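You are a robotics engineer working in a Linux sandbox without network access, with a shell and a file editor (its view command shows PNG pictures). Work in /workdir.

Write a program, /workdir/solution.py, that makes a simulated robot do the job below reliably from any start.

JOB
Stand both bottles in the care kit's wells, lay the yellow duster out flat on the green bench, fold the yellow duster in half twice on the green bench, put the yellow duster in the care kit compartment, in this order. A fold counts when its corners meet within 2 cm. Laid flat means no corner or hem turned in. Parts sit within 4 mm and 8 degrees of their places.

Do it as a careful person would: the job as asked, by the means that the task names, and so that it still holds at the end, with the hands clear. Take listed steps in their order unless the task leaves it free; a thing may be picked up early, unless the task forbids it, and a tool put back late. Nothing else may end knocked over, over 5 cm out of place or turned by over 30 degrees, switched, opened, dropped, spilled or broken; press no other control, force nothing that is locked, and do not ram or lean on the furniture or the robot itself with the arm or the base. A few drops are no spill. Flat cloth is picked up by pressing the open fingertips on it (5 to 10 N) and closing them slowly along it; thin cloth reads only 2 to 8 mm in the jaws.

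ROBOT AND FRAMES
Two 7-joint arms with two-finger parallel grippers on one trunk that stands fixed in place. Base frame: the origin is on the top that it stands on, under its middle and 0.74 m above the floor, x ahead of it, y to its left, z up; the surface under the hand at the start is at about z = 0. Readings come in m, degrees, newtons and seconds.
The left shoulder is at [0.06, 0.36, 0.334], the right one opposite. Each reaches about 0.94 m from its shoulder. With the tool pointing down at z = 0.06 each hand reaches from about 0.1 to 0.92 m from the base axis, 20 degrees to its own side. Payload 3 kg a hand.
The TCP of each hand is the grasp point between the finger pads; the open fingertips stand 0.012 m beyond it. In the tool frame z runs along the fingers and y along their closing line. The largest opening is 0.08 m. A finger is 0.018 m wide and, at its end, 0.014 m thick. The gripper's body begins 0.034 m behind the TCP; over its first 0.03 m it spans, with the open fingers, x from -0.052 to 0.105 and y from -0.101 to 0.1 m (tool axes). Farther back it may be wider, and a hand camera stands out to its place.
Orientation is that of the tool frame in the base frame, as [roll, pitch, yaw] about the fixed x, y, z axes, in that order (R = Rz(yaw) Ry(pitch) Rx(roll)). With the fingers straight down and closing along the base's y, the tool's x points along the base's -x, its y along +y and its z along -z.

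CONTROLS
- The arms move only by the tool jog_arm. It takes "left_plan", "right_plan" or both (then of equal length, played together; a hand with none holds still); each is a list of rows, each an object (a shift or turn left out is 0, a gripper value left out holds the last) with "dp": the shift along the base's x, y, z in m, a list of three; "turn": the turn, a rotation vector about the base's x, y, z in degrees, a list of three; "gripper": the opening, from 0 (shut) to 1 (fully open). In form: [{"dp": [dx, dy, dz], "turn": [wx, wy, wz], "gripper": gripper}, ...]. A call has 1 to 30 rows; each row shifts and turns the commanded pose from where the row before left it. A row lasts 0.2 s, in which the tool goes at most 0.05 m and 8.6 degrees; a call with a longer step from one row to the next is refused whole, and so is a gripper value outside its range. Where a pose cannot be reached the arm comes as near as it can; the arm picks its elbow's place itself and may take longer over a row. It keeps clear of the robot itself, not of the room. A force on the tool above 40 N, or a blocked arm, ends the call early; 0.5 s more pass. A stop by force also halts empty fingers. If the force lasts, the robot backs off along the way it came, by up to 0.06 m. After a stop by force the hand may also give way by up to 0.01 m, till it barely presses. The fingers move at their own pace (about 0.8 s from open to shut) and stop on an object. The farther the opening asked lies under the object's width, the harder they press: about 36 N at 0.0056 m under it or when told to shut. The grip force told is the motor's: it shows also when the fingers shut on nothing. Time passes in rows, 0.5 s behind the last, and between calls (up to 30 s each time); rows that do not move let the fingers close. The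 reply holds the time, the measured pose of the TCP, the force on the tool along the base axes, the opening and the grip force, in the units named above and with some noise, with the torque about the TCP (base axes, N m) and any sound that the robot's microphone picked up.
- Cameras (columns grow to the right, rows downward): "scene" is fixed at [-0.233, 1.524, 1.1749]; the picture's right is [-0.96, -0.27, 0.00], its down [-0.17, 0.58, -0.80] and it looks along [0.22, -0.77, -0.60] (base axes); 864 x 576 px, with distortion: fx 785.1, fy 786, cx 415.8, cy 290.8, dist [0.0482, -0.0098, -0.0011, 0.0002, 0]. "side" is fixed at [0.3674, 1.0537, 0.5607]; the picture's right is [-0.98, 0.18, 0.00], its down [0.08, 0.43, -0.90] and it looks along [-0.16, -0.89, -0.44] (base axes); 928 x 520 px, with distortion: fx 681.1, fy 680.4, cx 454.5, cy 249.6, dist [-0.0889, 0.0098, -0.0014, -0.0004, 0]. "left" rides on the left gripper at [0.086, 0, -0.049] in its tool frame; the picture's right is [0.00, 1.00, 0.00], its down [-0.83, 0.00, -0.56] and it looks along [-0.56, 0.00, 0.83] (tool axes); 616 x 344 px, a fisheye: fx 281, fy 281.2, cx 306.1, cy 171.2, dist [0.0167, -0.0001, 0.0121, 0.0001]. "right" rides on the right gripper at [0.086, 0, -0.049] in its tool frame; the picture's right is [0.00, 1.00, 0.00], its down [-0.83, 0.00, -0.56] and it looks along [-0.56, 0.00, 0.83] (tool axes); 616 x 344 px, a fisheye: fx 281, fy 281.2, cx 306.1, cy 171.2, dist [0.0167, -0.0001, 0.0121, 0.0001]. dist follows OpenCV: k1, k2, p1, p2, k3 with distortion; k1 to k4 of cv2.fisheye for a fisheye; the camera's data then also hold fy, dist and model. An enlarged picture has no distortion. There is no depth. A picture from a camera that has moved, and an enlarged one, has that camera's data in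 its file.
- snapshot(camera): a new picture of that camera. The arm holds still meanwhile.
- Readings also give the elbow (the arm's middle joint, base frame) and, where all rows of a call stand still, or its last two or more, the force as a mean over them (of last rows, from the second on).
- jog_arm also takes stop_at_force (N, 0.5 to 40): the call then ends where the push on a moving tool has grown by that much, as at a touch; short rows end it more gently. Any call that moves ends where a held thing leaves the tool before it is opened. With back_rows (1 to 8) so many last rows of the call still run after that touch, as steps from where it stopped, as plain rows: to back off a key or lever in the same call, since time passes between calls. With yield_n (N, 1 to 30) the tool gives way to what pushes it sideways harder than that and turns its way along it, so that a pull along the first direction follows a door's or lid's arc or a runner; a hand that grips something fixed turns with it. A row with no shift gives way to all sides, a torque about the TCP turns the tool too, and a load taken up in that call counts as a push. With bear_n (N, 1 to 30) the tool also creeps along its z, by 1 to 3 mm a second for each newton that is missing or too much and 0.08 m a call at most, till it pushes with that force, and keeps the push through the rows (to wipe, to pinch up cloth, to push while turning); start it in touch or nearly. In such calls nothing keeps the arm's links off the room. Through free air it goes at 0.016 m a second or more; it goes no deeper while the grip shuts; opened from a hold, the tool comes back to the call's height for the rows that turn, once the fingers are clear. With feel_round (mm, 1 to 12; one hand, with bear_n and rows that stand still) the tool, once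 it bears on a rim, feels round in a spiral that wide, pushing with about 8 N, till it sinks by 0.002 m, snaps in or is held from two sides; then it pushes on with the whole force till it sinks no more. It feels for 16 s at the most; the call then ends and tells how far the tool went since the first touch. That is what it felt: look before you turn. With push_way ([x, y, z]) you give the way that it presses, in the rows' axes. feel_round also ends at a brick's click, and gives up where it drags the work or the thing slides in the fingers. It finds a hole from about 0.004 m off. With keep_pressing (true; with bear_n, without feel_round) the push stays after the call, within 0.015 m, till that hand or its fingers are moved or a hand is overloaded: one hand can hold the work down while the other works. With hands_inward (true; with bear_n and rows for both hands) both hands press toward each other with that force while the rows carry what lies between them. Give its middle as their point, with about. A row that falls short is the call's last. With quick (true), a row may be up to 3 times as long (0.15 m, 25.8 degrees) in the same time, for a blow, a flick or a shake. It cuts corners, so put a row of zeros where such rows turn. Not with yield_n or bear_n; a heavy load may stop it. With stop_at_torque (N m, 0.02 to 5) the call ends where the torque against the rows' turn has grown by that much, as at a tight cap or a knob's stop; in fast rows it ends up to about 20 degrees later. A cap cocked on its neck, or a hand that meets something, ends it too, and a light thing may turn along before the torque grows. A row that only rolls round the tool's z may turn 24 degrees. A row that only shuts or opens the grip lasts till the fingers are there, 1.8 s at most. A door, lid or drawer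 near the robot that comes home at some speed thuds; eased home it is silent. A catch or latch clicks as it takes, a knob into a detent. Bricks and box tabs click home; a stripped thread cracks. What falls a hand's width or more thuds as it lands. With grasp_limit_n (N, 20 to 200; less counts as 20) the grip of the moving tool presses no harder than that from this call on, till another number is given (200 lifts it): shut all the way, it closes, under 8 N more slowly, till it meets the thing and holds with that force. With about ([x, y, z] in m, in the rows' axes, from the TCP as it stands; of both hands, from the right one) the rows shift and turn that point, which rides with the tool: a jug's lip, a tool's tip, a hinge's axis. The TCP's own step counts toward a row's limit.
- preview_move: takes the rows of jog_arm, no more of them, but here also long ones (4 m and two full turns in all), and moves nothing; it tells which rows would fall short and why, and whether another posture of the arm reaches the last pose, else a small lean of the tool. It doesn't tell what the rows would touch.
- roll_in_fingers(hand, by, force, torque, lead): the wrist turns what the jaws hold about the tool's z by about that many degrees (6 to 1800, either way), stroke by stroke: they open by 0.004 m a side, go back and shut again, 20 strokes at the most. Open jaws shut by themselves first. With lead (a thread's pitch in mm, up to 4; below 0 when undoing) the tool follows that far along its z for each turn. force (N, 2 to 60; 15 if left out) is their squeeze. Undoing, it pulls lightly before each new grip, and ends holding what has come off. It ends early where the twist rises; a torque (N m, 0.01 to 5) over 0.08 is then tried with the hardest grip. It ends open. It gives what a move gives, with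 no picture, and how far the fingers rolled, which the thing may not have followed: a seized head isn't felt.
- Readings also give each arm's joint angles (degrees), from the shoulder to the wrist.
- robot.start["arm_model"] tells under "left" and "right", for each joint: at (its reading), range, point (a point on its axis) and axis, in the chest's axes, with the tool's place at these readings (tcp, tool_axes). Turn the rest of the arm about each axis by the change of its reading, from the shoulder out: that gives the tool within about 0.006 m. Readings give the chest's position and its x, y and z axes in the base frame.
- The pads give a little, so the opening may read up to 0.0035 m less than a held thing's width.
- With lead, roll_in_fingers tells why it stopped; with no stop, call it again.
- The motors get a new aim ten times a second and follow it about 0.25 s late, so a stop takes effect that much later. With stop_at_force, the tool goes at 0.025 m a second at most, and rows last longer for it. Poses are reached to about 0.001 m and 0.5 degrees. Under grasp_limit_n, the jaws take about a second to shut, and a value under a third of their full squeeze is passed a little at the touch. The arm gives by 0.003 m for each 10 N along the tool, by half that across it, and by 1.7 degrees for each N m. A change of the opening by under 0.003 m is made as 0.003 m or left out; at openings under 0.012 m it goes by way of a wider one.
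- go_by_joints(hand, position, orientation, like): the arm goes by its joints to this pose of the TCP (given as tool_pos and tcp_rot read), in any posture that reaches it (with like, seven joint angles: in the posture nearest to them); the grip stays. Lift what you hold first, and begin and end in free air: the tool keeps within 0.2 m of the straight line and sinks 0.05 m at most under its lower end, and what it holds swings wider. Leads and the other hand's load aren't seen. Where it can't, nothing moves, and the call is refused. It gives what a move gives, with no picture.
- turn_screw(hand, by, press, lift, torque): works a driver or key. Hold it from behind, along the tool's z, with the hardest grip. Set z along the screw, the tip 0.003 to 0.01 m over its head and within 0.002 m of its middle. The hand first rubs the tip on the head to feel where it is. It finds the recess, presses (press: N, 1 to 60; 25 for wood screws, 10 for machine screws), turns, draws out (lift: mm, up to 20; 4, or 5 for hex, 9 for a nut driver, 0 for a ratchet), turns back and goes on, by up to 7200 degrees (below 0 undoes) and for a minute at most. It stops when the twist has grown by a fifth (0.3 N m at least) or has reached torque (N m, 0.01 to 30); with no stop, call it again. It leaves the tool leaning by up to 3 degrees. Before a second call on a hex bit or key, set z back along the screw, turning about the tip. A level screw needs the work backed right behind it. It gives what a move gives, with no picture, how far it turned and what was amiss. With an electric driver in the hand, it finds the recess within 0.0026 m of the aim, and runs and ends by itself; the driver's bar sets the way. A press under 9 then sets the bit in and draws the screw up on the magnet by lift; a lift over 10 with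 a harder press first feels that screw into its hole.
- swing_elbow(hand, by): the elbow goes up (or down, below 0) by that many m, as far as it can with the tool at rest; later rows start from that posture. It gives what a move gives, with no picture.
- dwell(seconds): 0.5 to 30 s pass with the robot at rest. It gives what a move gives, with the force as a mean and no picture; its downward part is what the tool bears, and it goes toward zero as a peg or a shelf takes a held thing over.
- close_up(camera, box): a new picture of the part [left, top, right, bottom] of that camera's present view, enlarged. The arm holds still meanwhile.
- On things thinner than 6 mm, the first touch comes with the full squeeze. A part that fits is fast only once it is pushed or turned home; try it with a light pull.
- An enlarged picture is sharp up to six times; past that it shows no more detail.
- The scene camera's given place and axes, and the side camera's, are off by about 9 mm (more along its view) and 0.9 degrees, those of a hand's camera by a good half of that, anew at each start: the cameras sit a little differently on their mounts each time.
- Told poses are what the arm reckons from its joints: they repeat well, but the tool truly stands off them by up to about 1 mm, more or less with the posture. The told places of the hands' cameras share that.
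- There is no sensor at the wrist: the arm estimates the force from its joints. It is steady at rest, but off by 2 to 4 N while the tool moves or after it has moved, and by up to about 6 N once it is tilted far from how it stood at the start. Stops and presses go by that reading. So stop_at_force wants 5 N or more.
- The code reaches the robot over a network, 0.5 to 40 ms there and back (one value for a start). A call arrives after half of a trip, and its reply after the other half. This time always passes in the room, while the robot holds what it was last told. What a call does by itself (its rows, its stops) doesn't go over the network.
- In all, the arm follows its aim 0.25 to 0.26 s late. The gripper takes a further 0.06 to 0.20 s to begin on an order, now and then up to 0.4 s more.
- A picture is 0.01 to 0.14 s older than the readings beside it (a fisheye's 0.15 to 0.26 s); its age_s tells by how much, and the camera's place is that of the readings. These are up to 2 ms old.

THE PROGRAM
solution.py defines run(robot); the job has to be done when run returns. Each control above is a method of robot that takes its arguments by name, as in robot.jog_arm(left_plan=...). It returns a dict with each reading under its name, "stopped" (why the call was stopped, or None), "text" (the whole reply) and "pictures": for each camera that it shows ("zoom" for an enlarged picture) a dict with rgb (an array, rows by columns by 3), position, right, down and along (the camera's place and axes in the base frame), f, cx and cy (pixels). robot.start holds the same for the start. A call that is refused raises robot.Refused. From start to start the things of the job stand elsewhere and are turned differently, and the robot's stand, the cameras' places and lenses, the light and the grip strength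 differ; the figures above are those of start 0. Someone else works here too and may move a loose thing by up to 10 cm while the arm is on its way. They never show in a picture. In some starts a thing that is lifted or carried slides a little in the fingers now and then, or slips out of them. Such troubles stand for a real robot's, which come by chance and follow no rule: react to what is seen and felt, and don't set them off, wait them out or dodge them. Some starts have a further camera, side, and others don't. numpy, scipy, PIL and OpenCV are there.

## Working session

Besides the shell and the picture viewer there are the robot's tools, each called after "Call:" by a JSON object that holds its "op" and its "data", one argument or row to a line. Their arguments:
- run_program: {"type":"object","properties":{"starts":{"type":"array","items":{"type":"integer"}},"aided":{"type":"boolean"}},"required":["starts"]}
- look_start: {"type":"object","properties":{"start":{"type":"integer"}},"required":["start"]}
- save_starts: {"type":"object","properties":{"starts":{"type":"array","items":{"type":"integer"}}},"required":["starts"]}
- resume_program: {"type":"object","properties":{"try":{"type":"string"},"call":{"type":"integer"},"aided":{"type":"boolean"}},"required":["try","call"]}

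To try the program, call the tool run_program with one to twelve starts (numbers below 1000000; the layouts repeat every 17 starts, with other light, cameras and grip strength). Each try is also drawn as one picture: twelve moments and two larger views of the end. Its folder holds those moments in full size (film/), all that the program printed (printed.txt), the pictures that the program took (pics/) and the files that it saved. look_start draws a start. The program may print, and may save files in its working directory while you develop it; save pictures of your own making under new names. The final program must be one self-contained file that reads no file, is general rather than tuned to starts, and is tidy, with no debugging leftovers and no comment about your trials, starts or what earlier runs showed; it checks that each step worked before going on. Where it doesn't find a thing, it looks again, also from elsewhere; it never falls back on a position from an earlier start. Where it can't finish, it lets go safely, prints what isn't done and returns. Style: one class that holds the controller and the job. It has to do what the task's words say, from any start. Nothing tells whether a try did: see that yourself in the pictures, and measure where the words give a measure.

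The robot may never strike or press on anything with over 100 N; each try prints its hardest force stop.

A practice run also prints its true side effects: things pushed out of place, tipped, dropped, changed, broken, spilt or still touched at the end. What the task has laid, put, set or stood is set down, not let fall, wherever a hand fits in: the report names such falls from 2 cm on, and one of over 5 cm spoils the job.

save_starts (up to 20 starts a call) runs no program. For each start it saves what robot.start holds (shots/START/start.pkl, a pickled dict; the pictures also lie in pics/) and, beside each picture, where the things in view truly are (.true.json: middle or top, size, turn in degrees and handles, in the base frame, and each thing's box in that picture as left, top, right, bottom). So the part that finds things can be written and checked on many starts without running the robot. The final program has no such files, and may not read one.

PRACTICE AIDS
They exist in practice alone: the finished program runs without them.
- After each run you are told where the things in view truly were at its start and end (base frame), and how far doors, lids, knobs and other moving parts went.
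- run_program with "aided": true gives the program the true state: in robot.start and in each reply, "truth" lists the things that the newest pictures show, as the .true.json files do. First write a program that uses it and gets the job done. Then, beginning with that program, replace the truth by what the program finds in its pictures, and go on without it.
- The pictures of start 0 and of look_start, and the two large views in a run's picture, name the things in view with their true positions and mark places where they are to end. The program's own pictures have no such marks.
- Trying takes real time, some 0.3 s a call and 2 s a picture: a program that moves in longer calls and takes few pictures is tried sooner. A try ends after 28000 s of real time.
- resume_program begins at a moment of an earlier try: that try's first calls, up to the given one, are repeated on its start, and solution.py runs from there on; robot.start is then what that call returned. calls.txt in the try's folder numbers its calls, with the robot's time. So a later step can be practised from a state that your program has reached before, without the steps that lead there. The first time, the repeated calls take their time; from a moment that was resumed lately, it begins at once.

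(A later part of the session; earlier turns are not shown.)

View /workdir/tmp/a.png

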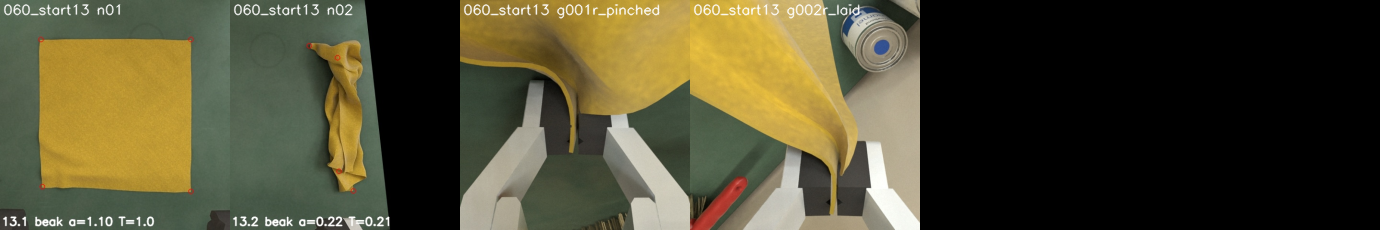

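```bash
cd /workdir && ls src dev && wc -l src/* && cat src/00_head.py src/10_math.py
```

```text
dev:
base0.py
base1.py
base2.py
base3.py
build.sh
debug.py
e_bottle.py
e_flat.py
e_fold.py
e_land.py
e_pinch.py
e_put.py
e_study.py
e_study_f2.py
e_study_land.py
e_study_put.py
e_study_turn.py
e_survey.py
e_tmp.py
fake.py
lg.py
mkstate.py
mont.py
seq.py
side.py
starts.py
state.py
state_flat.py
state_packet.py
state_strip.py

src:
00_head.py
10_math.py
20_motion.py
30_seeing.py
40_bottles.py
50_duster.py
60_cloth.py
70_fold.py
80_stow.py
   56 src/00_head.py
  213 src/10_math.py
  343 src/20_motion.py
  284 src/30_seeing.py
  111 src/40_bottles.py
   79 src/50_duster.py
  238 src/60_cloth.py
   63 src/70_fold.py
   99 src/80_stow.py
 1486 total
"""Stows two bottles in a care kit, then spreads, folds and stows a duster.

A hand pose is the array [x, y, z, yaw, pitch, roll, opening]: the TCP in m, the turn about the
vertical (0: jaws close along y, camera toward the robot), the degrees by which the wrist leans
away from the camera (pitch) and along the closing line (roll), and the jaws' opening in m.
"""
import itertools

import cv2
import numpy as np
from scipy.optimize import least_squares
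from scipy.sparse.csgraph import dijkstra
from scipy.spatial.transform import Rotation

LEFT, RIGHT = 'left', 'right'
HANDS = (LEFT, RIGHT)
OTHER = {LEFT: RIGHT, RIGHT: LEFT}
SIDE = {LEFT: 1.0, RIGHT: -1.0}
SQUARE = np.array([[1, 1], [-1, 1], [-1, -1], [1, -1]])
FULL_OPENING = 0.08
FINGERS_DOWN = Rotation.from_euler('y', 180, degrees=True)
CAMERA_MOUNT = np.array([0.086, 0.0, -0.049])
CAMERA_AXES = np.array([[0, 1, 0], [-0.827, 0, -0.562], [-0.562, 0, 0.827]])

# Balls (tool x, y, z, radius) that enclose the two fingers, the gripper, its camera and the wrist.
HAND_BALLS = np.array([
    [0, 0, -0.004, 0.014], [0, 0, -0.004, 0.014], [0, -0.07, -0.066, 0.036], [0, -0.025, -0.066, 0.036],
    [0, 0.025, -0.066, 0.036], [0, 0.07, -0.066, 0.036], [0.088, 0, -0.052, 0.022],
    [0.05, 0, -0.08, 0.025], [-0.035, 0, -0.07, 0.028], [0, -0.04, -0.13, 0.052],
    [0, 0.04, -0.13, 0.052], [0, 0, -0.19, 0.058], [0, 0, -0.255, 0.05]])
UPPER_ARM, FOREARM, WRIST_OFFSET, HAND_LENGTH = 0.327, 0.393, 0.088, 0.2104
FOREARM_KINK, SPAN_RANGE = 0.215, (0.245, 0.68)
LINK_RADII = (0.08, 0.085, 0.075, 0.07, 0.075, 0.085, 0.085)
JOINT_LIMITS = ((-160, -95, -60, 10, -130, 5, -204), (160, 95, 60, 171, 130, 175, 115))
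ELBOW = len(HAND_BALLS) + 5
LEANS = np.array(list(itertools.product((-30.0, -20.0, -10.0, 0.0, 10.0, 20.0, 32.0, 45.0), (-18.0, 0.0, 18.0))))
MAST_BALLS = np.array([[0, 0, z, 0.06] for z in np.arange(0.03, 0.9, 0.08)])
BASE_BALLS = np.array([[0, 0, -0.28, 0.085], [0, 0, -0.2, 0.075], [0, 0, -0.11, 0.085], [0, 0, 0, 0.11]])

MAP_ORIGIN, MAP_SHAPE, MAP_CELL = np.array([-0.1, -0.8]), (450, 800), 0.002
CLUTTER_HEIGHT, HANDLE_HEIGHT = 0.12, 0.063
TRAVEL_HEIGHT, SWING_DISTANCE, STEADY = 0.1, 0.15, 100.0

# The kit's own frame has its origin in the kit's middle and x toward the wells.
KIT_HALF, KIT_TOP, KIT_FLOOR = np.array([0.135, 0.105]), 0.03, 0.005
COMPARTMENT_MIDDLE, COMPARTMENT_HALF = np.array([-0.0315, 0.0]), np.array([0.098, 0.1])
CAP_RADIUS, CAP_HEIGHT, SHOULDER_HEIGHT = 0.01, 0.018, 0.012
BOTTLES = {
    'yellow oil bottle': dict(radius=0.015, height=0.098, label=(0.029, 0.0635), well=(0.1, -0.048), white=False),
    'white polish bottle': dict(radius=0.02, height=0.113, label=(0.0425, 0.0765), well=(0.1, 0.047), white=True)}

DUSTER, LAYER = 0.3, 0.0023
FOLDS = {1: dict(width=0.038, grip=0.034, aside=0.014, short=0.03, height=0.032, tips=(2, 0, 0, 10, 18, 20)),
         2: dict(width=0.048, grip=0.058, aside=0.021, short=0.076, height=0.045, tips=(0, 0, 0, 10, 18, 20))}
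PINCH, PINCH_INSET, FINGER_HALF = 0.044, 0.008, 0.009
BEAK = 0.028


class Trouble(Exception):
    """A step could not be done."""


def unit(vectors):
    return np.asarray(vectors, float) / np.maximum(np.linalg.norm(vectors, axis=-1, keepdims=True), 1e-9)


def dot(one, other):
    return np.sum(one * other, axis=-1)


def angle_between(one, other):
    return np.degrees(np.arccos(np.clip(dot(one, other), -1, 1)))


def heading(degrees):
    return np.array([np.cos(np.radians(degrees)), np.sin(np.radians(degrees))])


def bearing(vector):
    return float(np.degrees(np.arctan2(vector[1], vector[0])))


def across(vector):
    return np.array([-vector[1], vector[0]])


def wrapped(degrees, period=360.0):
    return (degrees + period / 2) % period - period / 2


def turned(vectors, degrees):
    """Plane vectors turned about the vertical."""
    along = heading(degrees)
    return np.asarray(vectors, float) @ np.array([along, across(along)])


def raised(points, z):
    """Plane points at height z."""
    points = np.asarray(points, float)
    return np.concatenate([points, np.broadcast_to(z, points.shape[:-1])[..., None]], axis=-1)


def grid(*axes):
    return np.stack(np.meshgrid(*axes, indexing='ij'), axis=-1).reshape(-1, len(axes))


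def pose_of(xy, z, yaw=0.0, pitch=0.0, roll=0.0, opening=FULL_OPENING):
    return np.array([xy[0], xy[1], z, yaw, pitch, roll, opening], float)


def changed(pose, xy=None, z=None, yaw=None, pitch=None, roll=None, opening=None):
    pose = np.array(pose, float)
    for place, value in zip((slice(0, 2), 2, 3, 4, 5, 6), (xy, z, yaw, pitch, roll, opening)):
        if value is not None:
            pose[..., place] = value
    return pose


def shut(legs):
    return [{hand: changed(pose, opening=0.0) for hand, pose in leg.items()} for leg in legs]


def rotation_of(pose):
    yaw, pitch, roll = np.moveaxis(pose[..., 3:6], -1, 0)
    turn = Rotation.from_rotvec(np.stack([0 * yaw, 0 * yaw, yaw], axis=-1), degrees=True)
    return turn * Rotation.from_rotvec(np.stack([-roll, pitch, 0 * yaw], axis=-1), degrees=True) * FINGERS_DOWN


def oriented(pose, rotation):
    """The pose with this orientation, and a yaw close to its own."""
    up = -rotation.apply([0, 0, 1])
    lean = unit(up[:2]) * np.degrees(np.arccos(np.clip(up[2], -1, 1)))
    upright = rotation_of(pose_of((0, 0), 0, 0, *lean)).inv() * rotation
    yaw = pose[3] + wrapped(-upright.as_rotvec(degrees=True)[2] - pose[3])
    return changed(pose, None, None, yaw, *turned(lean, -yaw))


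def tipped(pose, toward, degrees):
    """The pose turned about its TCP so that the wrist goes toward a direction in the plane."""
    return oriented(pose, Rotation.from_rotvec(raised(across(toward), 0.0) * degrees, degrees=True) * rotation_of(pose))


def drawn_back(pose, distance):
    """The pose moved back along the fingers."""
    pose = np.array(pose, float)
    pose[..., :3] -= distance * rotation_of(pose).apply([0, 0, 1])
    return pose


def shoulder_of(hand):
    return np.array([0.06, 0.36 * SIDE[hand], 0.334])


def enclosing_balls(hand, places, axes, openings, wrist, elbow):
    """Balls (x, y, z, radius) that enclose an arm in each of several postures."""
    local = np.repeat(HAND_BALLS[None, :, :3], len(places), axis=0)
    local[:, :2, 1] = np.outer(openings / 2 + 0.006, [-1, 1])
    links = [wrist + (elbow - wrist) * share for share in np.linspace(0, 1, 6)] + [(elbow + shoulder_of(hand)) / 2]
    centres = np.concatenate([places[:, None] + local @ axes.transpose(0, 2, 1), np.stack(links, axis=1)], axis=1)
    radii = np.concatenate([HAND_BALLS[:, 3], LINK_RADII])
    return np.concatenate([centres, np.broadcast_to(radii[:, None], centres.shape[:2] + (1,))], axis=2)


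def arm_balls(hand, poses):
    """The arm's balls at each pose with the elbow up, and how far (about m) its joints are from trouble."""
    poses = np.atleast_2d(poses)
    axes, shoulder = rotation_of(poses).as_matrix(), shoulder_of(hand)
    fingers = axes[:, :, 2]
    top = poses[:, :3] - HAND_LENGTH * fingers
    forearm = unit(top - shoulder - [0, 0, UPPER_ARM])
    for _ in range(3):
        hinge = unit(np.cross(forearm, fingers))
        wrist = top + WRIST_OFFSET * np.cross(hinge, fingers)
        span, line = np.linalg.norm(wrist - shoulder, axis=1, keepdims=True), unit(wrist - shoulder)
        normal = unit(np.cross([0, 0, 1], line))
        foot = (UPPER_ARM ** 2 - FOREARM ** 2 + span ** 2) / (2 * span)
        elbow = shoulder + foot * line + np.sqrt(np.maximum(UPPER_ARM ** 2 - foot ** 2, 0)) * np.cross(line, normal)
        forearm = unit(wrist - elbow + FOREARM_KINK * np.cross(normal, wrist - elbow))
    rough = poses[:, 3] - np.degrees(np.arctan2(line[:, 1], line[:, 0]))
    turn = np.degrees(np.arctan2(dot(hinge, -axes[:, :, 0]), dot(hinge, axes[:, :, 1])))
    turn, bend = SIDE[hand] * (rough + wrapped(turn - rough)), angle_between(forearm, fingers)
    degrees = np.min([turn + 195, 105 - turn, bend - 14, 165 - bend, 115 - angle_between(hinge, normal)], axis=0)
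    slack = np.min([span[:, 0] - SPAN_RANGE[0], SPAN_RANGE[1] - span[:, 0], degrees / 500], axis=0)
    return enclosing_balls(hand, poses[:, :3], axes, poses[:, 6], wrist, elbow), slack


def ball_gap(one, other):
    """The least distance between two sets of balls, for each pose."""
    apart = np.linalg.norm(one[..., :, None, :3] - other[..., None, :, :3], axis=-1)
    return (apart - one[..., :, None, 3] - other[..., None, :, 3]).min(axis=(-2, -1))


def rays_of(view, pixels):
    """Directions, in the camera's axes, in which these pixels look."""
    pixels = np.asarray(pixels, float).reshape(-1, 2)
    flat = (pixels - [view['cx'], view['cy']]) / [view['f'], view.get('fy', view['f'])]
    if view.get('model') == 'fisheye':
        flat = cv2.fisheye.undistortPoints(flat[None], np.eye(3), np.array(view['dist'], float))[0]
    rays = np.column_stack([flat, np.ones(len(flat))])
    return rays / np.linalg.norm(rays, axis=1, keepdims=True)


def pixels_of(view, points):
    """Where points of the base frame show in a picture."""
    local = (np.asarray(points, float) - view['place']) @ view['axes']
    flat = local[..., :2] / np.maximum(local[..., 2:], 1e-3)
    if view.get('model') == 'fisheye':
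        radius = np.maximum(np.linalg.norm(flat, axis=-1, keepdims=True), 1e-9)
        angle = np.arctan(radius)
        flat = flat / radius * angle * np.polyval([*view['dist'][3::-1], 1.0], angle ** 2)
    return flat * [view['f'], view.get('fy', view['f'])] + [view['cx'], view['cy']]


def on_level(view, pixels, z):
    """The points (x, y) at height z that these pixels show."""
    rays = rays_of(view, pixels) @ view['axes'].T
    reach = (z - view['place'][2]) / np.minimum(rays[:, 2:], -1e-3)
    return view['place'][:2] + rays[:, :2] * reach


def top_view(view, image, origin, shape, cell, z=0.0, fill=0.0):
    """An image of this view redrawn from above at height z: rows along x, columns along y."""
    x, y = np.meshgrid(*(origin[i] + cell * np.arange(shape[i]) for i in (0, 1)), indexing='ij')
    pixels = pixels_of(view, np.dstack([x, y, np.full_like(x, z)])).astype(np.float32)
    return cv2.remap(image.astype(np.float32), pixels[..., 0], pixels[..., 1], cv2.INTER_LINEAR,
                     borderValue=(fill,) * 4)


def disc(radius):
    return cv2.getStructuringElement(cv2.MORPH_ELLIPSE, (2 * radius + 1, 2 * radius + 1))


def blurred(image, sigma):
    return cv2.GaussianBlur(image.astype(np.float32), (0, 0), sigma)


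def peak_of(scores):
    """Row and column of the highest score, to a fraction of a cell; None if it lies on the rim."""
    row, column = np.unravel_index(np.argmax(scores), scores.shape)
    if not (0 < row < scores.shape[0] - 1 and 0 < column < scores.shape[1] - 1):
        return None
    lines = (scores[row - 1:row + 2, column], scores[row, column - 1:column + 2])
    return np.array([row, column]) + [0.5 * (a - c) / min(a - 2 * b + c, -1e-9) for a, b, c in lines]


def sampled(view, image, points):
    """The image's values at the places where these points show; 0 outside the picture."""
    pixels = pixels_of(view, points).astype(np.float32)
    flat = pixels.reshape(-1, 2)
    values = [cv2.remap(image, part[None, :, 0], part[None, :, 1], cv2.INTER_LINEAR)[0]
              for part in np.array_split(flat, len(flat) // 30000 + 1)]
    return np.concatenate(values).reshape(pixels.shape[:-1] + image.shape[2:])


def edge_strength(view, points, normals, gap):
    """The mean change of colour across an outline; points has the outline on its last but one axis."""
    inner, outer = (sampled(view, view['smooth'], points + side * gap * normals) for side in (-1, 1))
    seen = np.minimum(inner[..., 3], outer[..., 3]) > 0.99
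    return np.mean(np.sqrt(np.linalg.norm((inner - outer)[..., :3], axis=-1)) * seen, axis=-1)


def climbed(score, start, steps, reach=3):
    """Searches ever finer grids around start for the values of highest score(candidates, gap)."""
    best = np.array(start, float)
    for scale in (1.0, 0.4, 0.15):
        candidates = best + grid(*[np.arange(-reach, reach + 1) * step * scale for step in steps])
        scores = score(candidates, max(steps[0] * scale, 0.0006))
        best = candidates[np.argmax(scores)]
    return best, scores.max()
```

```bash
cd /workdir && cat src/20_motion.py
```

```text
class Job:
    """The controller of both arms and the job that it does."""

    def __init__(self, robot):
        self.robot = robot
        self.state = robot.start
        self.aim = {hand: pose_of((0, 0), 0) for hand in HANDS}
        for hand in HANDS:
            self.aim[hand] = self.measured(hand)
        self.camera_error = {hand: np.zeros(6) for hand in HANDS}
        self.bench_colour = {}
        self.free = np.zeros(MAP_SHAPE, np.uint8)
        self.overhang = np.zeros(MAP_SHAPE, bool)
        self.room = None
        self.walls = None
        self.kit = None
        self.bottles = {}
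        self.load = {}
        self.pinch_width = {}
        self.duster_place = np.array([0.36, 0.28])
        self.chance = np.random.default_rng(0)

    # ------------------------------------------------------------------ moving

    def measured(self, hand):
        """The pose as the arm reads it, with the opening last asked for."""
        position = self.state[hand + '_tool_pos']
        return oriented(changed(self.aim[hand], xy=position[:2], z=position[2]),
                        Rotation.from_euler('xyz', self.state[hand + '_tcp_rot'], degrees=True))

    def move(self, *legs, step=0.045, **options):
        """Goes through legs, each {hand: pose} with an optional 'step' (m a row) or 'rows'.

        Returns whether the hands got to the last pose without a stop.
        """
        hands = [hand for hand in HANDS if any(hand in leg for leg in legs)]
        if not hands:
            return True
        track = [{hand: self.aim[hand] for hand in hands}]
        for leg in legs:
            begin = track[-1]
            shift = {hand: leg.get(hand, begin[hand]) - begin[hand] for hand in hands}
            rows = max(leg.get('rows', 1), *(
                int(np.ceil(max(np.linalg.norm(d[:3]) / leg.get('step', step), np.linalg.norm(d[3:6]) / 8.0) - 1e-6))
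                for d in shift.values()))
            for row in range(1, rows + 1):
                track.append({hand: changed(begin[hand] + shift[hand] * row / rows,
                                            opening=begin[hand][6] + shift[hand][6]) for hand in hands})
        while len(track) > 1:
            part = track[:31]
            if self.play(part, options):
                track = track[len(part) - 1:]
            elif options or 'left the tool' not in str(self.state['stopped']) or not all(map(self.holds_cloth, hands)):
                return False
            else:
                done = np.argmin([sum(np.linalg.norm((stop[hand] - self.aim[hand])[:3]) for hand in hands) for stop in part])
                track = [{hand: self.aim[hand] for hand in hands}] + track[done + 1:]
                if len(track) > 1:
                    track.insert(1, {hand: (track[0][hand] + track[1][hand]) / 2 for hand in hands})
        return True

    @staticmethod
    def rows_along(poses):
        """The rows of a plan that leads from each pose to the next."""
        return [{'dp': (after - before)[:3].tolist(),
                 'turn': (rotation_of(after) * rotation_of(before).inv()).as_rotvec(degrees=True).tolist(),
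                 'gripper': float(np.clip(after[6] / FULL_OPENING, 0, 1))} for before, after in zip(poses, poses[1:])]

    def play(self, track, options):
        """One call of jog_arm along a track of poses."""
        plans = {hand + '_plan': self.rows_along([stop[hand] for stop in track]) for hand in track[0]}
        self.state = self.robot.jog_arm(**plans, **options)
        arrived = not self.state['stopped']
        for hand, goal in track[-1].items():
            self.aim[hand] = goal
            off = self.measured(hand) - goal
            if 'bear_n' not in options:
                arrived = arrived and np.linalg.norm(off[:3]) < 0.012 and np.linalg.norm(off[3:6]) < 5
        for hand, goal in track[-1].items():
            if not arrived or 'bear_n' in options:
                self.aim[hand] = self.measured(hand)
        return arrived

    def margins(self, hand, poses):
        """How far (m) each pose is from the arm's limits and from touching the room; below 0 is bad."""
        poses = np.atleast_2d(poses)
        balls, slack = arm_balls(hand, poses)
        if hand in self.load:
            balls = np.concatenate([balls, self.load[hand] + np.pad(poses[:, None, :3], ((0, 0), (0, 0), (0, 1)))], axis=1)
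        return np.minimum(slack, self.clearance(hand, balls))

    def clearance(self, hand, balls):
        """How far each set of an arm's balls is from the robot's trunk, the walls and the things on the bench."""
        x, y, z, radius = np.moveaxis(balls, 2, 0)
        gaps = [ball_gap(balls[:, :14], MAST_BALLS), (z - radius)[:, 2:].min(axis=1) + 0.006]
        for owner in HANDS:
            gaps.append(ball_gap(balls[:, :14 if owner == hand else 20], BASE_BALLS + [*shoulder_of(owner), 0]))
        if self.room is not None:
            front, right = self.walls
            gaps.append((np.minimum(front - x - np.where(z > 0.2, 0.025, 0.0), y - right) - radius).min(axis=1))
            cells = np.clip(np.rint((balls[..., :2] - MAP_ORIGIN) / MAP_CELL).astype(int), 0, np.array(MAP_SHAPE) - 1)
            above = np.maximum(z - CLUTTER_HEIGHT, 0)
            gaps.append((np.hypot(self.room[cells[..., 0], cells[..., 1]], above) - radius).min(axis=1))
        if self.kit is not None:
            local = np.abs(turned(balls[..., :2] - self.kit[:2], -self.kit[2]))
            outside = np.linalg.norm(np.maximum(local - KIT_HALF, 0), axis=-1)
            clear = np.hypot(outside, np.maximum(z - KIT_TOP, 0)) - radius
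            inside = np.abs(turned(balls[:, :2, :2] - self.on_kit(COMPARTMENT_MIDDLE), -self.kit[2]))
            clear[:, :2] = np.maximum(clear[:, :2], (COMPARTMENT_HALF - inside).min(axis=-1) - radius[:, :2])
            gaps.append(clear.min(axis=1) + 0.004)
        for name, (place, floor) in self.bottles.items():
            outside = np.maximum(np.linalg.norm(balls[..., :2] - place, axis=-1) - BOTTLES[name]['radius'], 0)
            gaps.append((np.hypot(outside, np.maximum(z - floor - BOTTLES[name]['height'], 0)) - radius).min(axis=1))
        return np.min(gaps, axis=0)

    def pair_margins(self, poses):
        """The margins of both arms at {hand: poses}, which includes the gap between them."""
        poses = {hand: np.atleast_2d(poses.get(hand, self.aim[hand])) for hand in HANDS}
        gap = ball_gap(*(arm_balls(hand, poses[hand])[0] for hand in HANDS)) - 0.005
        return np.minimum(gap, np.minimum(*(self.margins(hand, poses[hand]) for hand in HANDS)))

    def feasible(self, legs):
        """Whether the arms reach these legs without touching anything."""
        return self.pair_margins({hand: [leg.get(hand, self.resting(hand)) for leg in legs] for hand in HANDS}).min() > -0.002

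    def on_kit(self, local):
        return self.kit[:2] + turned(local, self.kit[2])

    def carry(self, hand, goal):
        """Takes a loaded hand to the goal: up to the goal's height, and across past everything."""
        first = changed(self.aim[hand], z=max(self.aim[hand][2], goal[2]))
        middle = (first + goal) / 2
        vias = np.array([changed(middle, xy=middle[:2] + shift) for shift in grid(*[np.arange(-3, 4) * 0.05] * 2)])
        share = np.linspace(0, 1, 9)[1:, None, None]
        samples = np.concatenate([first + (vias - first) * share, vias + (goal - vias) * share[:-1]])
        ends = min(0.008, *self.margins(hand, [first, goal]))
        lack = np.maximum(ends - self.margins(hand, samples.reshape(-1, 7)).reshape(-1, len(vias)).min(axis=0), 0)
        length = sum(np.linalg.norm((vias - end)[:, :2], axis=1) for end in (first, goal))
        return self.move({hand: first}, {hand: vias[np.argmin(length + 100 * lack)]}, {hand: goal}, step=0.03)

    def arm_at(self, hand, joints):
        """The TCP, the tool's axes, the wrist and the elbow at each row of joint angles."""
        start = self.robot.start
        model, joints = start['arm_model'][hand], np.atleast_2d(joints)
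        tips = model['tcp'] + np.vstack([np.zeros(3), model['tool_axes']])
        points = np.tile([model['point'][3], model['point'][5], *tips], (len(joints), 1, 1))
        for index in reversed(range(7)):
            turn = Rotation.from_rotvec(np.outer(model['at'][index] - joints[:, index], unit(model['axis'][index])), degrees=True)
            beyond, pivot = slice((index > 2) + (index > 4), None), model['point'][index]
            points[:, beyond] = (points[:, beyond] - pivot) @ turn.as_matrix() + pivot
        points += start['chest position']
        return points[:, 2], (points[:, 3:] - points[:, 2:3]).transpose(0, 2, 1), points[:, 1], points[:, 0]

    def joints_for(self, hand, pose):
        """The joint angles that reach a pose with the elbow up, or None."""
        axes, direction = rotation_of(pose).as_matrix(), bearing(pose[:3] - shoulder_of(hand))

        def misfit(joints):
            places, turns, _, _ = self.arm_at(hand, joints)
            return np.concatenate([places[0] - pose[:3], 0.2 * (turns[0] - axes).ravel(), joints[2:3] * 1e-4])

        guess = [-SIDE[hand] * direction, 10, 0, 110, 0, 60, SIDE[hand] * (pose[3] - direction)]
        fit = least_squares(misfit, np.clip(guess, *JOINT_LIMITS), bounds=JOINT_LIMITS, max_nfev=40)
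        return fit.x if np.abs(fit.fun[:12]).max() < 0.002 else None

    def stations(self, hand, goal):
        """(pose, joint angles) by which an arm may pass, from where it is to a goal; None if that is out of reach."""
        here = self.aim[hand]
        poses = [self.resting(hand)] + [changed(pose, z=max(pose[2] + 0.06, 0.24)) for pose in (here, goal)]
        poses += [changed((here + goal) / 2, z=0.3, pitch=0, roll=0), changed(self.resting(hand), yaw=goal[3], pitch=0), goal]
        stations = [(here, np.array(self.state[hand + '_joint angles']))]
        stations += [(pose, self.joints_for(hand, pose)) for pose in poses]
        return None if stations[-1][1] is None else [station for station in stations if station[1] is not None]

    def swing_costs(self, hand, stations):
        """For each pair of stations: the arm's balls on the way by the joints, and what that way costs."""
        joints = np.array([station[1] for station in stations])
        shifts = joints[None] - joints[:, None]
        samples = joints[:, None, None] + shifts[:, :, None] * np.linspace(0, 1, 15)[:, None]
        places, axes, wrist, elbow = self.arm_at(hand, samples.reshape(-1, 7))
        balls = enclosing_balls(hand, places, axes, np.full(len(places), FULL_OPENING), wrist, elbow)
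        gaps = np.minimum(self.clearance(hand, balls), places[:, 2] - 0.06).reshape(samples.shape[:3])
        lack = np.maximum(np.minimum(0.012, gaps[..., [0, -1]].min(axis=2) - 0.002) - gaps.min(axis=2), 0)
        span = np.abs(shifts).max(axis=2)
        costs = np.where(span < 4, 0.01, 1 + span / 60) + 1000 * (lack + np.maximum(-gaps[..., -1], 0))
        return balls.reshape(*samples.shape[:3], -1, 4), costs

    def swings(self, goals, barred):
        """The (hand, pose, joint angles) by which the arms get to their goals, one move after another."""
        stations = {hand: self.stations(hand, goals[hand]) for hand in HANDS}
        if None in stations.values():
            raise Trouble('a pose is out of reach')
        ways = {hand: self.swing_costs(hand, stations[hand]) for hand in HANDS}
        counts = [len(stations[hand]) for hand in HANDS]
        graph = np.zeros(counts * 2)
        for hand, parked in itertools.product(HANDS, range(max(counts))):
            if parked < len(stations[OTHER[hand]]):
                moving, standing = ways[hand][0], ways[OTHER[hand]][0][parked, parked, 0]
                tips = np.linalg.norm(moving[..., :2, :3].mean(axis=-2) - standing[:2, :3].mean(axis=0), axis=-1)
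                gaps = np.minimum(ball_gap(moving, standing), tips - SWING_DISTANCE)
                costs = ways[hand][1] + 300 * np.maximum(0.012 - gaps[..., 1:].min(axis=2), 0)
                poses = np.array([station[0][:6] for station in stations[hand]])
                for ends in barred[hand]:
                    costs += 50 * np.outer(*(np.abs(poses - end[:6]).max(axis=1) < 0.01 for end in ends))
                costs[1:, 0] = 0
                graph[np.s_[:, parked, :, parked] if hand == LEFT else np.s_[parked, :, parked, :]] += costs
        previous = dijkstra(graph.reshape(np.prod(counts), -1), indices=0, return_predecessors=True)[1]
        node, moves = len(previous) - 1, []
        while node > 0:
            after, node = divmod(node, counts[1]), previous[node]
            which = int(after[0] == node // counts[1])
            moves.insert(0, (HANDS[which], *stations[HANDS[which]][after[which]]))
        return moves

    def travel(self, goals):
        """Takes empty hands to their goals through free air; a hand without a goal goes to rest."""
        goals = {hand: goals.get(hand, self.resting(hand)) for hand in HANDS}
        barred = {hand: [] for hand in HANDS}
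        for _ in range(5):
            self.shift(self.parted(self.aim))
            for hand, pose, joints in self.swings(self.parted(goals), barred):
                begin = self.aim[hand]
                if not self.swing(hand, pose, joints):
                    barred[hand].append((begin, pose))
                    break
            else:
                if self.shift(goals):
                    return
        raise Trouble('a hand does not get to its place')

    def shift(self, poses):
        """Moves those hands that aren't at these poses yet."""
        return self.move({hand: pose for hand, pose in poses.items() if not np.allclose(pose, self.aim[hand], atol=1e-3)})

    @staticmethod
    def parted(poses):
        """The poses of both hands raised and drawn apart as far as a move by the joints wants."""
        line = poses[LEFT][:3] - poses[RIGHT][:3]
        away = unit(line[:2]) * max(SWING_DISTANCE + 0.03 - np.linalg.norm(line), 0) / 2
        return {hand: changed(pose, pose[:2] + SIDE[hand] * away, max(pose[2], TRAVEL_HEIGHT)) for hand, pose in poses.items()}

    def swing(self, hand, pose, joints):
        """Moves an arm by its joints, unless it is nearly there. Returns whether it arrived."""
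        if np.abs(joints - self.state[hand + '_joint angles']).max() < 4:
            return True
        try:
            self.state = self.robot.go_by_joints(hand=hand, position=pose[:3].tolist(), like=joints.tolist(),
                                                 orientation=rotation_of(pose).as_euler('xyz', degrees=True).tolist())
        except self.robot.Refused as refusal:
            log('RES refused', refusal, hand, pose, joints, self.state[hand + '_joint angles'])
            return False
        self.aim[hand] = changed(pose, opening=self.aim[hand][6])
        log('   swing', hand, pose, joints, self.state[hand + '_joint angles'], self.measured(hand) - pose, self.state['stopped'])
        if self.state['stopped']:
            self.aim[hand] = self.measured(hand)
        return not self.state['stopped']

    def reachable(self, legs):
        """Whether the robot expects to get through these legs from where it is."""
        plans = {hand + '_plan': self.rows_along([self.aim[hand]] + [leg[hand] for leg in legs]) for hand in legs[0]}
        text = self.robot.preview_move(**plans)['text']
        if 'fall short' in text: log('RES preview', text)
        return 'fall short' not in text

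    def lean_options(self, hand, track):
        """Each pose of a track in all leans, and what each costs; on the bench both fingertips stay level."""
        poses = changed(np.repeat(track[:, None], len(LEANS), axis=1), pitch=LEANS[:, 0], roll=LEANS[:, 1])
        costs = np.where(track[:, 2:3] < 0.03, (LEANS[:, 0] / 20) ** 2 + 100 * np.abs(LEANS[:, 1]),
                         np.sum((LEANS / 60) ** 2, axis=1))
        balls = arm_balls(hand, poses.reshape(-1, 7))[0]
        outward = track[:, :2] - shoulder_of(hand)[:2]
        outward = np.repeat(outward / np.linalg.norm(outward, axis=1, keepdims=True), len(LEANS), axis=0)
        cramped = np.maximum(-0.13 - np.sum((balls[:, ELBOW, :2] - shoulder_of(hand)[:2]) * outward, axis=1), 0)
        lack = np.maximum(0.01 - self.margins(hand, poses.reshape(-1, 7)), 0)
        return poses, costs + (1000 * lack + 15 * cramped).reshape(costs.shape), balls.reshape(*costs.shape, -1, 4)

    def best_leans(self, options, stiffness=0.005):
        """The cost and {hand: track} of the leans that suit both arms; a hand without options rests.

        Each degree by which a lean changes along the way costs as much as stiffness.
        """
        options = dict(options)
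        count = len(next(iter(options.values()))[0])
        for hand in set(HANDS) - set(options):
            rest = self.resting(hand)
            options[hand] = [np.tile(part, (count,) + (1,) * part.ndim) for part in (
                rest[None], np.zeros(1), arm_balls(hand, rest)[0])]
        (left, left_costs, left_balls), (right, right_costs, right_balls) = (options[hand] for hand in HANDS)
        gap = ball_gap(left_balls[:, :, None], right_balls[:, None])
        costs = (left_costs[:, :, None] + right_costs[:, None] + 600 * np.maximum(0.005 - gap, 0)
                 + 40 * np.maximum(0.03 - gap, 0)).reshape(count, -1)
        pairs = np.array(np.unravel_index(np.arange(costs.shape[1]), gap.shape[1:]))
        change = stiffness * sum(np.abs(LEANS[:, None] - LEANS).sum(axis=2)[np.ix_(picks, picks)] for picks in pairs)
        for stop in range(1, count):
            costs[stop] += (costs[stop - 1] + change).min(axis=1)
        path = [np.argmin(costs[-1])]
        for stop in reversed(range(count - 1)):
            path.insert(0, np.argmin(costs[stop] + change[path[0]]))
        return costs[-1].min(), {LEFT: left[range(count), pairs[0, path]], RIGHT: right[range(count), pairs[1, path]]}

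    def leaned(self, tracks):
        """The legs along {hand: track}, with leans that keep the arms within reach and off everything."""
        leaned = self.best_leans({hand: self.lean_options(hand, np.array(track)) for hand, track in tracks.items()})[1]
        return [dict(zip(tracks, poses)) for poses in zip(*(leaned[hand] for hand in tracks))]

    def plan_tracks(self, ways, stiffness=0.005):
        """Picks one of the ways, and hands, yaws and leans for it.

        A way is (cost, tracks, plays): one or two tracks of upright poses, and by how many degrees the yaw of
        each may differ. Returns the cost, the way's index, and the legs, whose hands come in the tracks' order.
        """
        candidates = []
        for index, (cost, tracks, plays) in enumerate(ways):
            options = [{hand: [] for hand in HANDS} for _ in tracks]
            for (number, track), hand in itertools.product(enumerate(tracks), HANDS):
                for flip, play in itertools.product(range(-360, 361, 180), {-plays[number], 0, plays[number]}):
                    yaws = track[:, 3] + flip + play
                    if np.abs(yaws).max() < 200:
                        option = self.lean_options(hand, changed(track, yaw=yaws))
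                        crossing = np.maximum(-SIDE[hand] * track[:, 1], 0).mean()
                        options[number][hand].append((abs(play) / 60 + np.abs(yaws).mean() / 200 + 4 * crossing, option))
            for hands in itertools.permutations(HANDS, len(tracks)):
                for choice in itertools.product(*(option[hand] for option, hand in zip(options, hands))):
                    extra = cost + sum(part[0] for part in choice)
                    bound = extra + sum(part[1][1].min(axis=1).sum() for part in choice)
                    candidates.append((bound, extra, index, {hand: part[1] for hand, part in zip(hands, choice)}))
        best = (np.inf, None, None)
        for bound, extra, index, options in sorted(candidates, key=lambda candidate: candidate[0])[:16]:
            if bound < best[0]:
                cost, tracks = self.best_leans(options, stiffness)
                if cost + extra < best[0]:
                    best = cost + extra, index, [dict(zip(options, poses)) for poses in zip(*map(tracks.get, options))]
        return best

    @staticmethod
    def resting(hand):
        """A pose high on the hand's own side, out of the other's way."""
        return pose_of((0.5, 0.37 * SIDE[hand]), 0.3, 0, 10)

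    def rests(self, hand):
        return np.allclose(self.aim[hand], self.resting(hand), atol=0.01)
```

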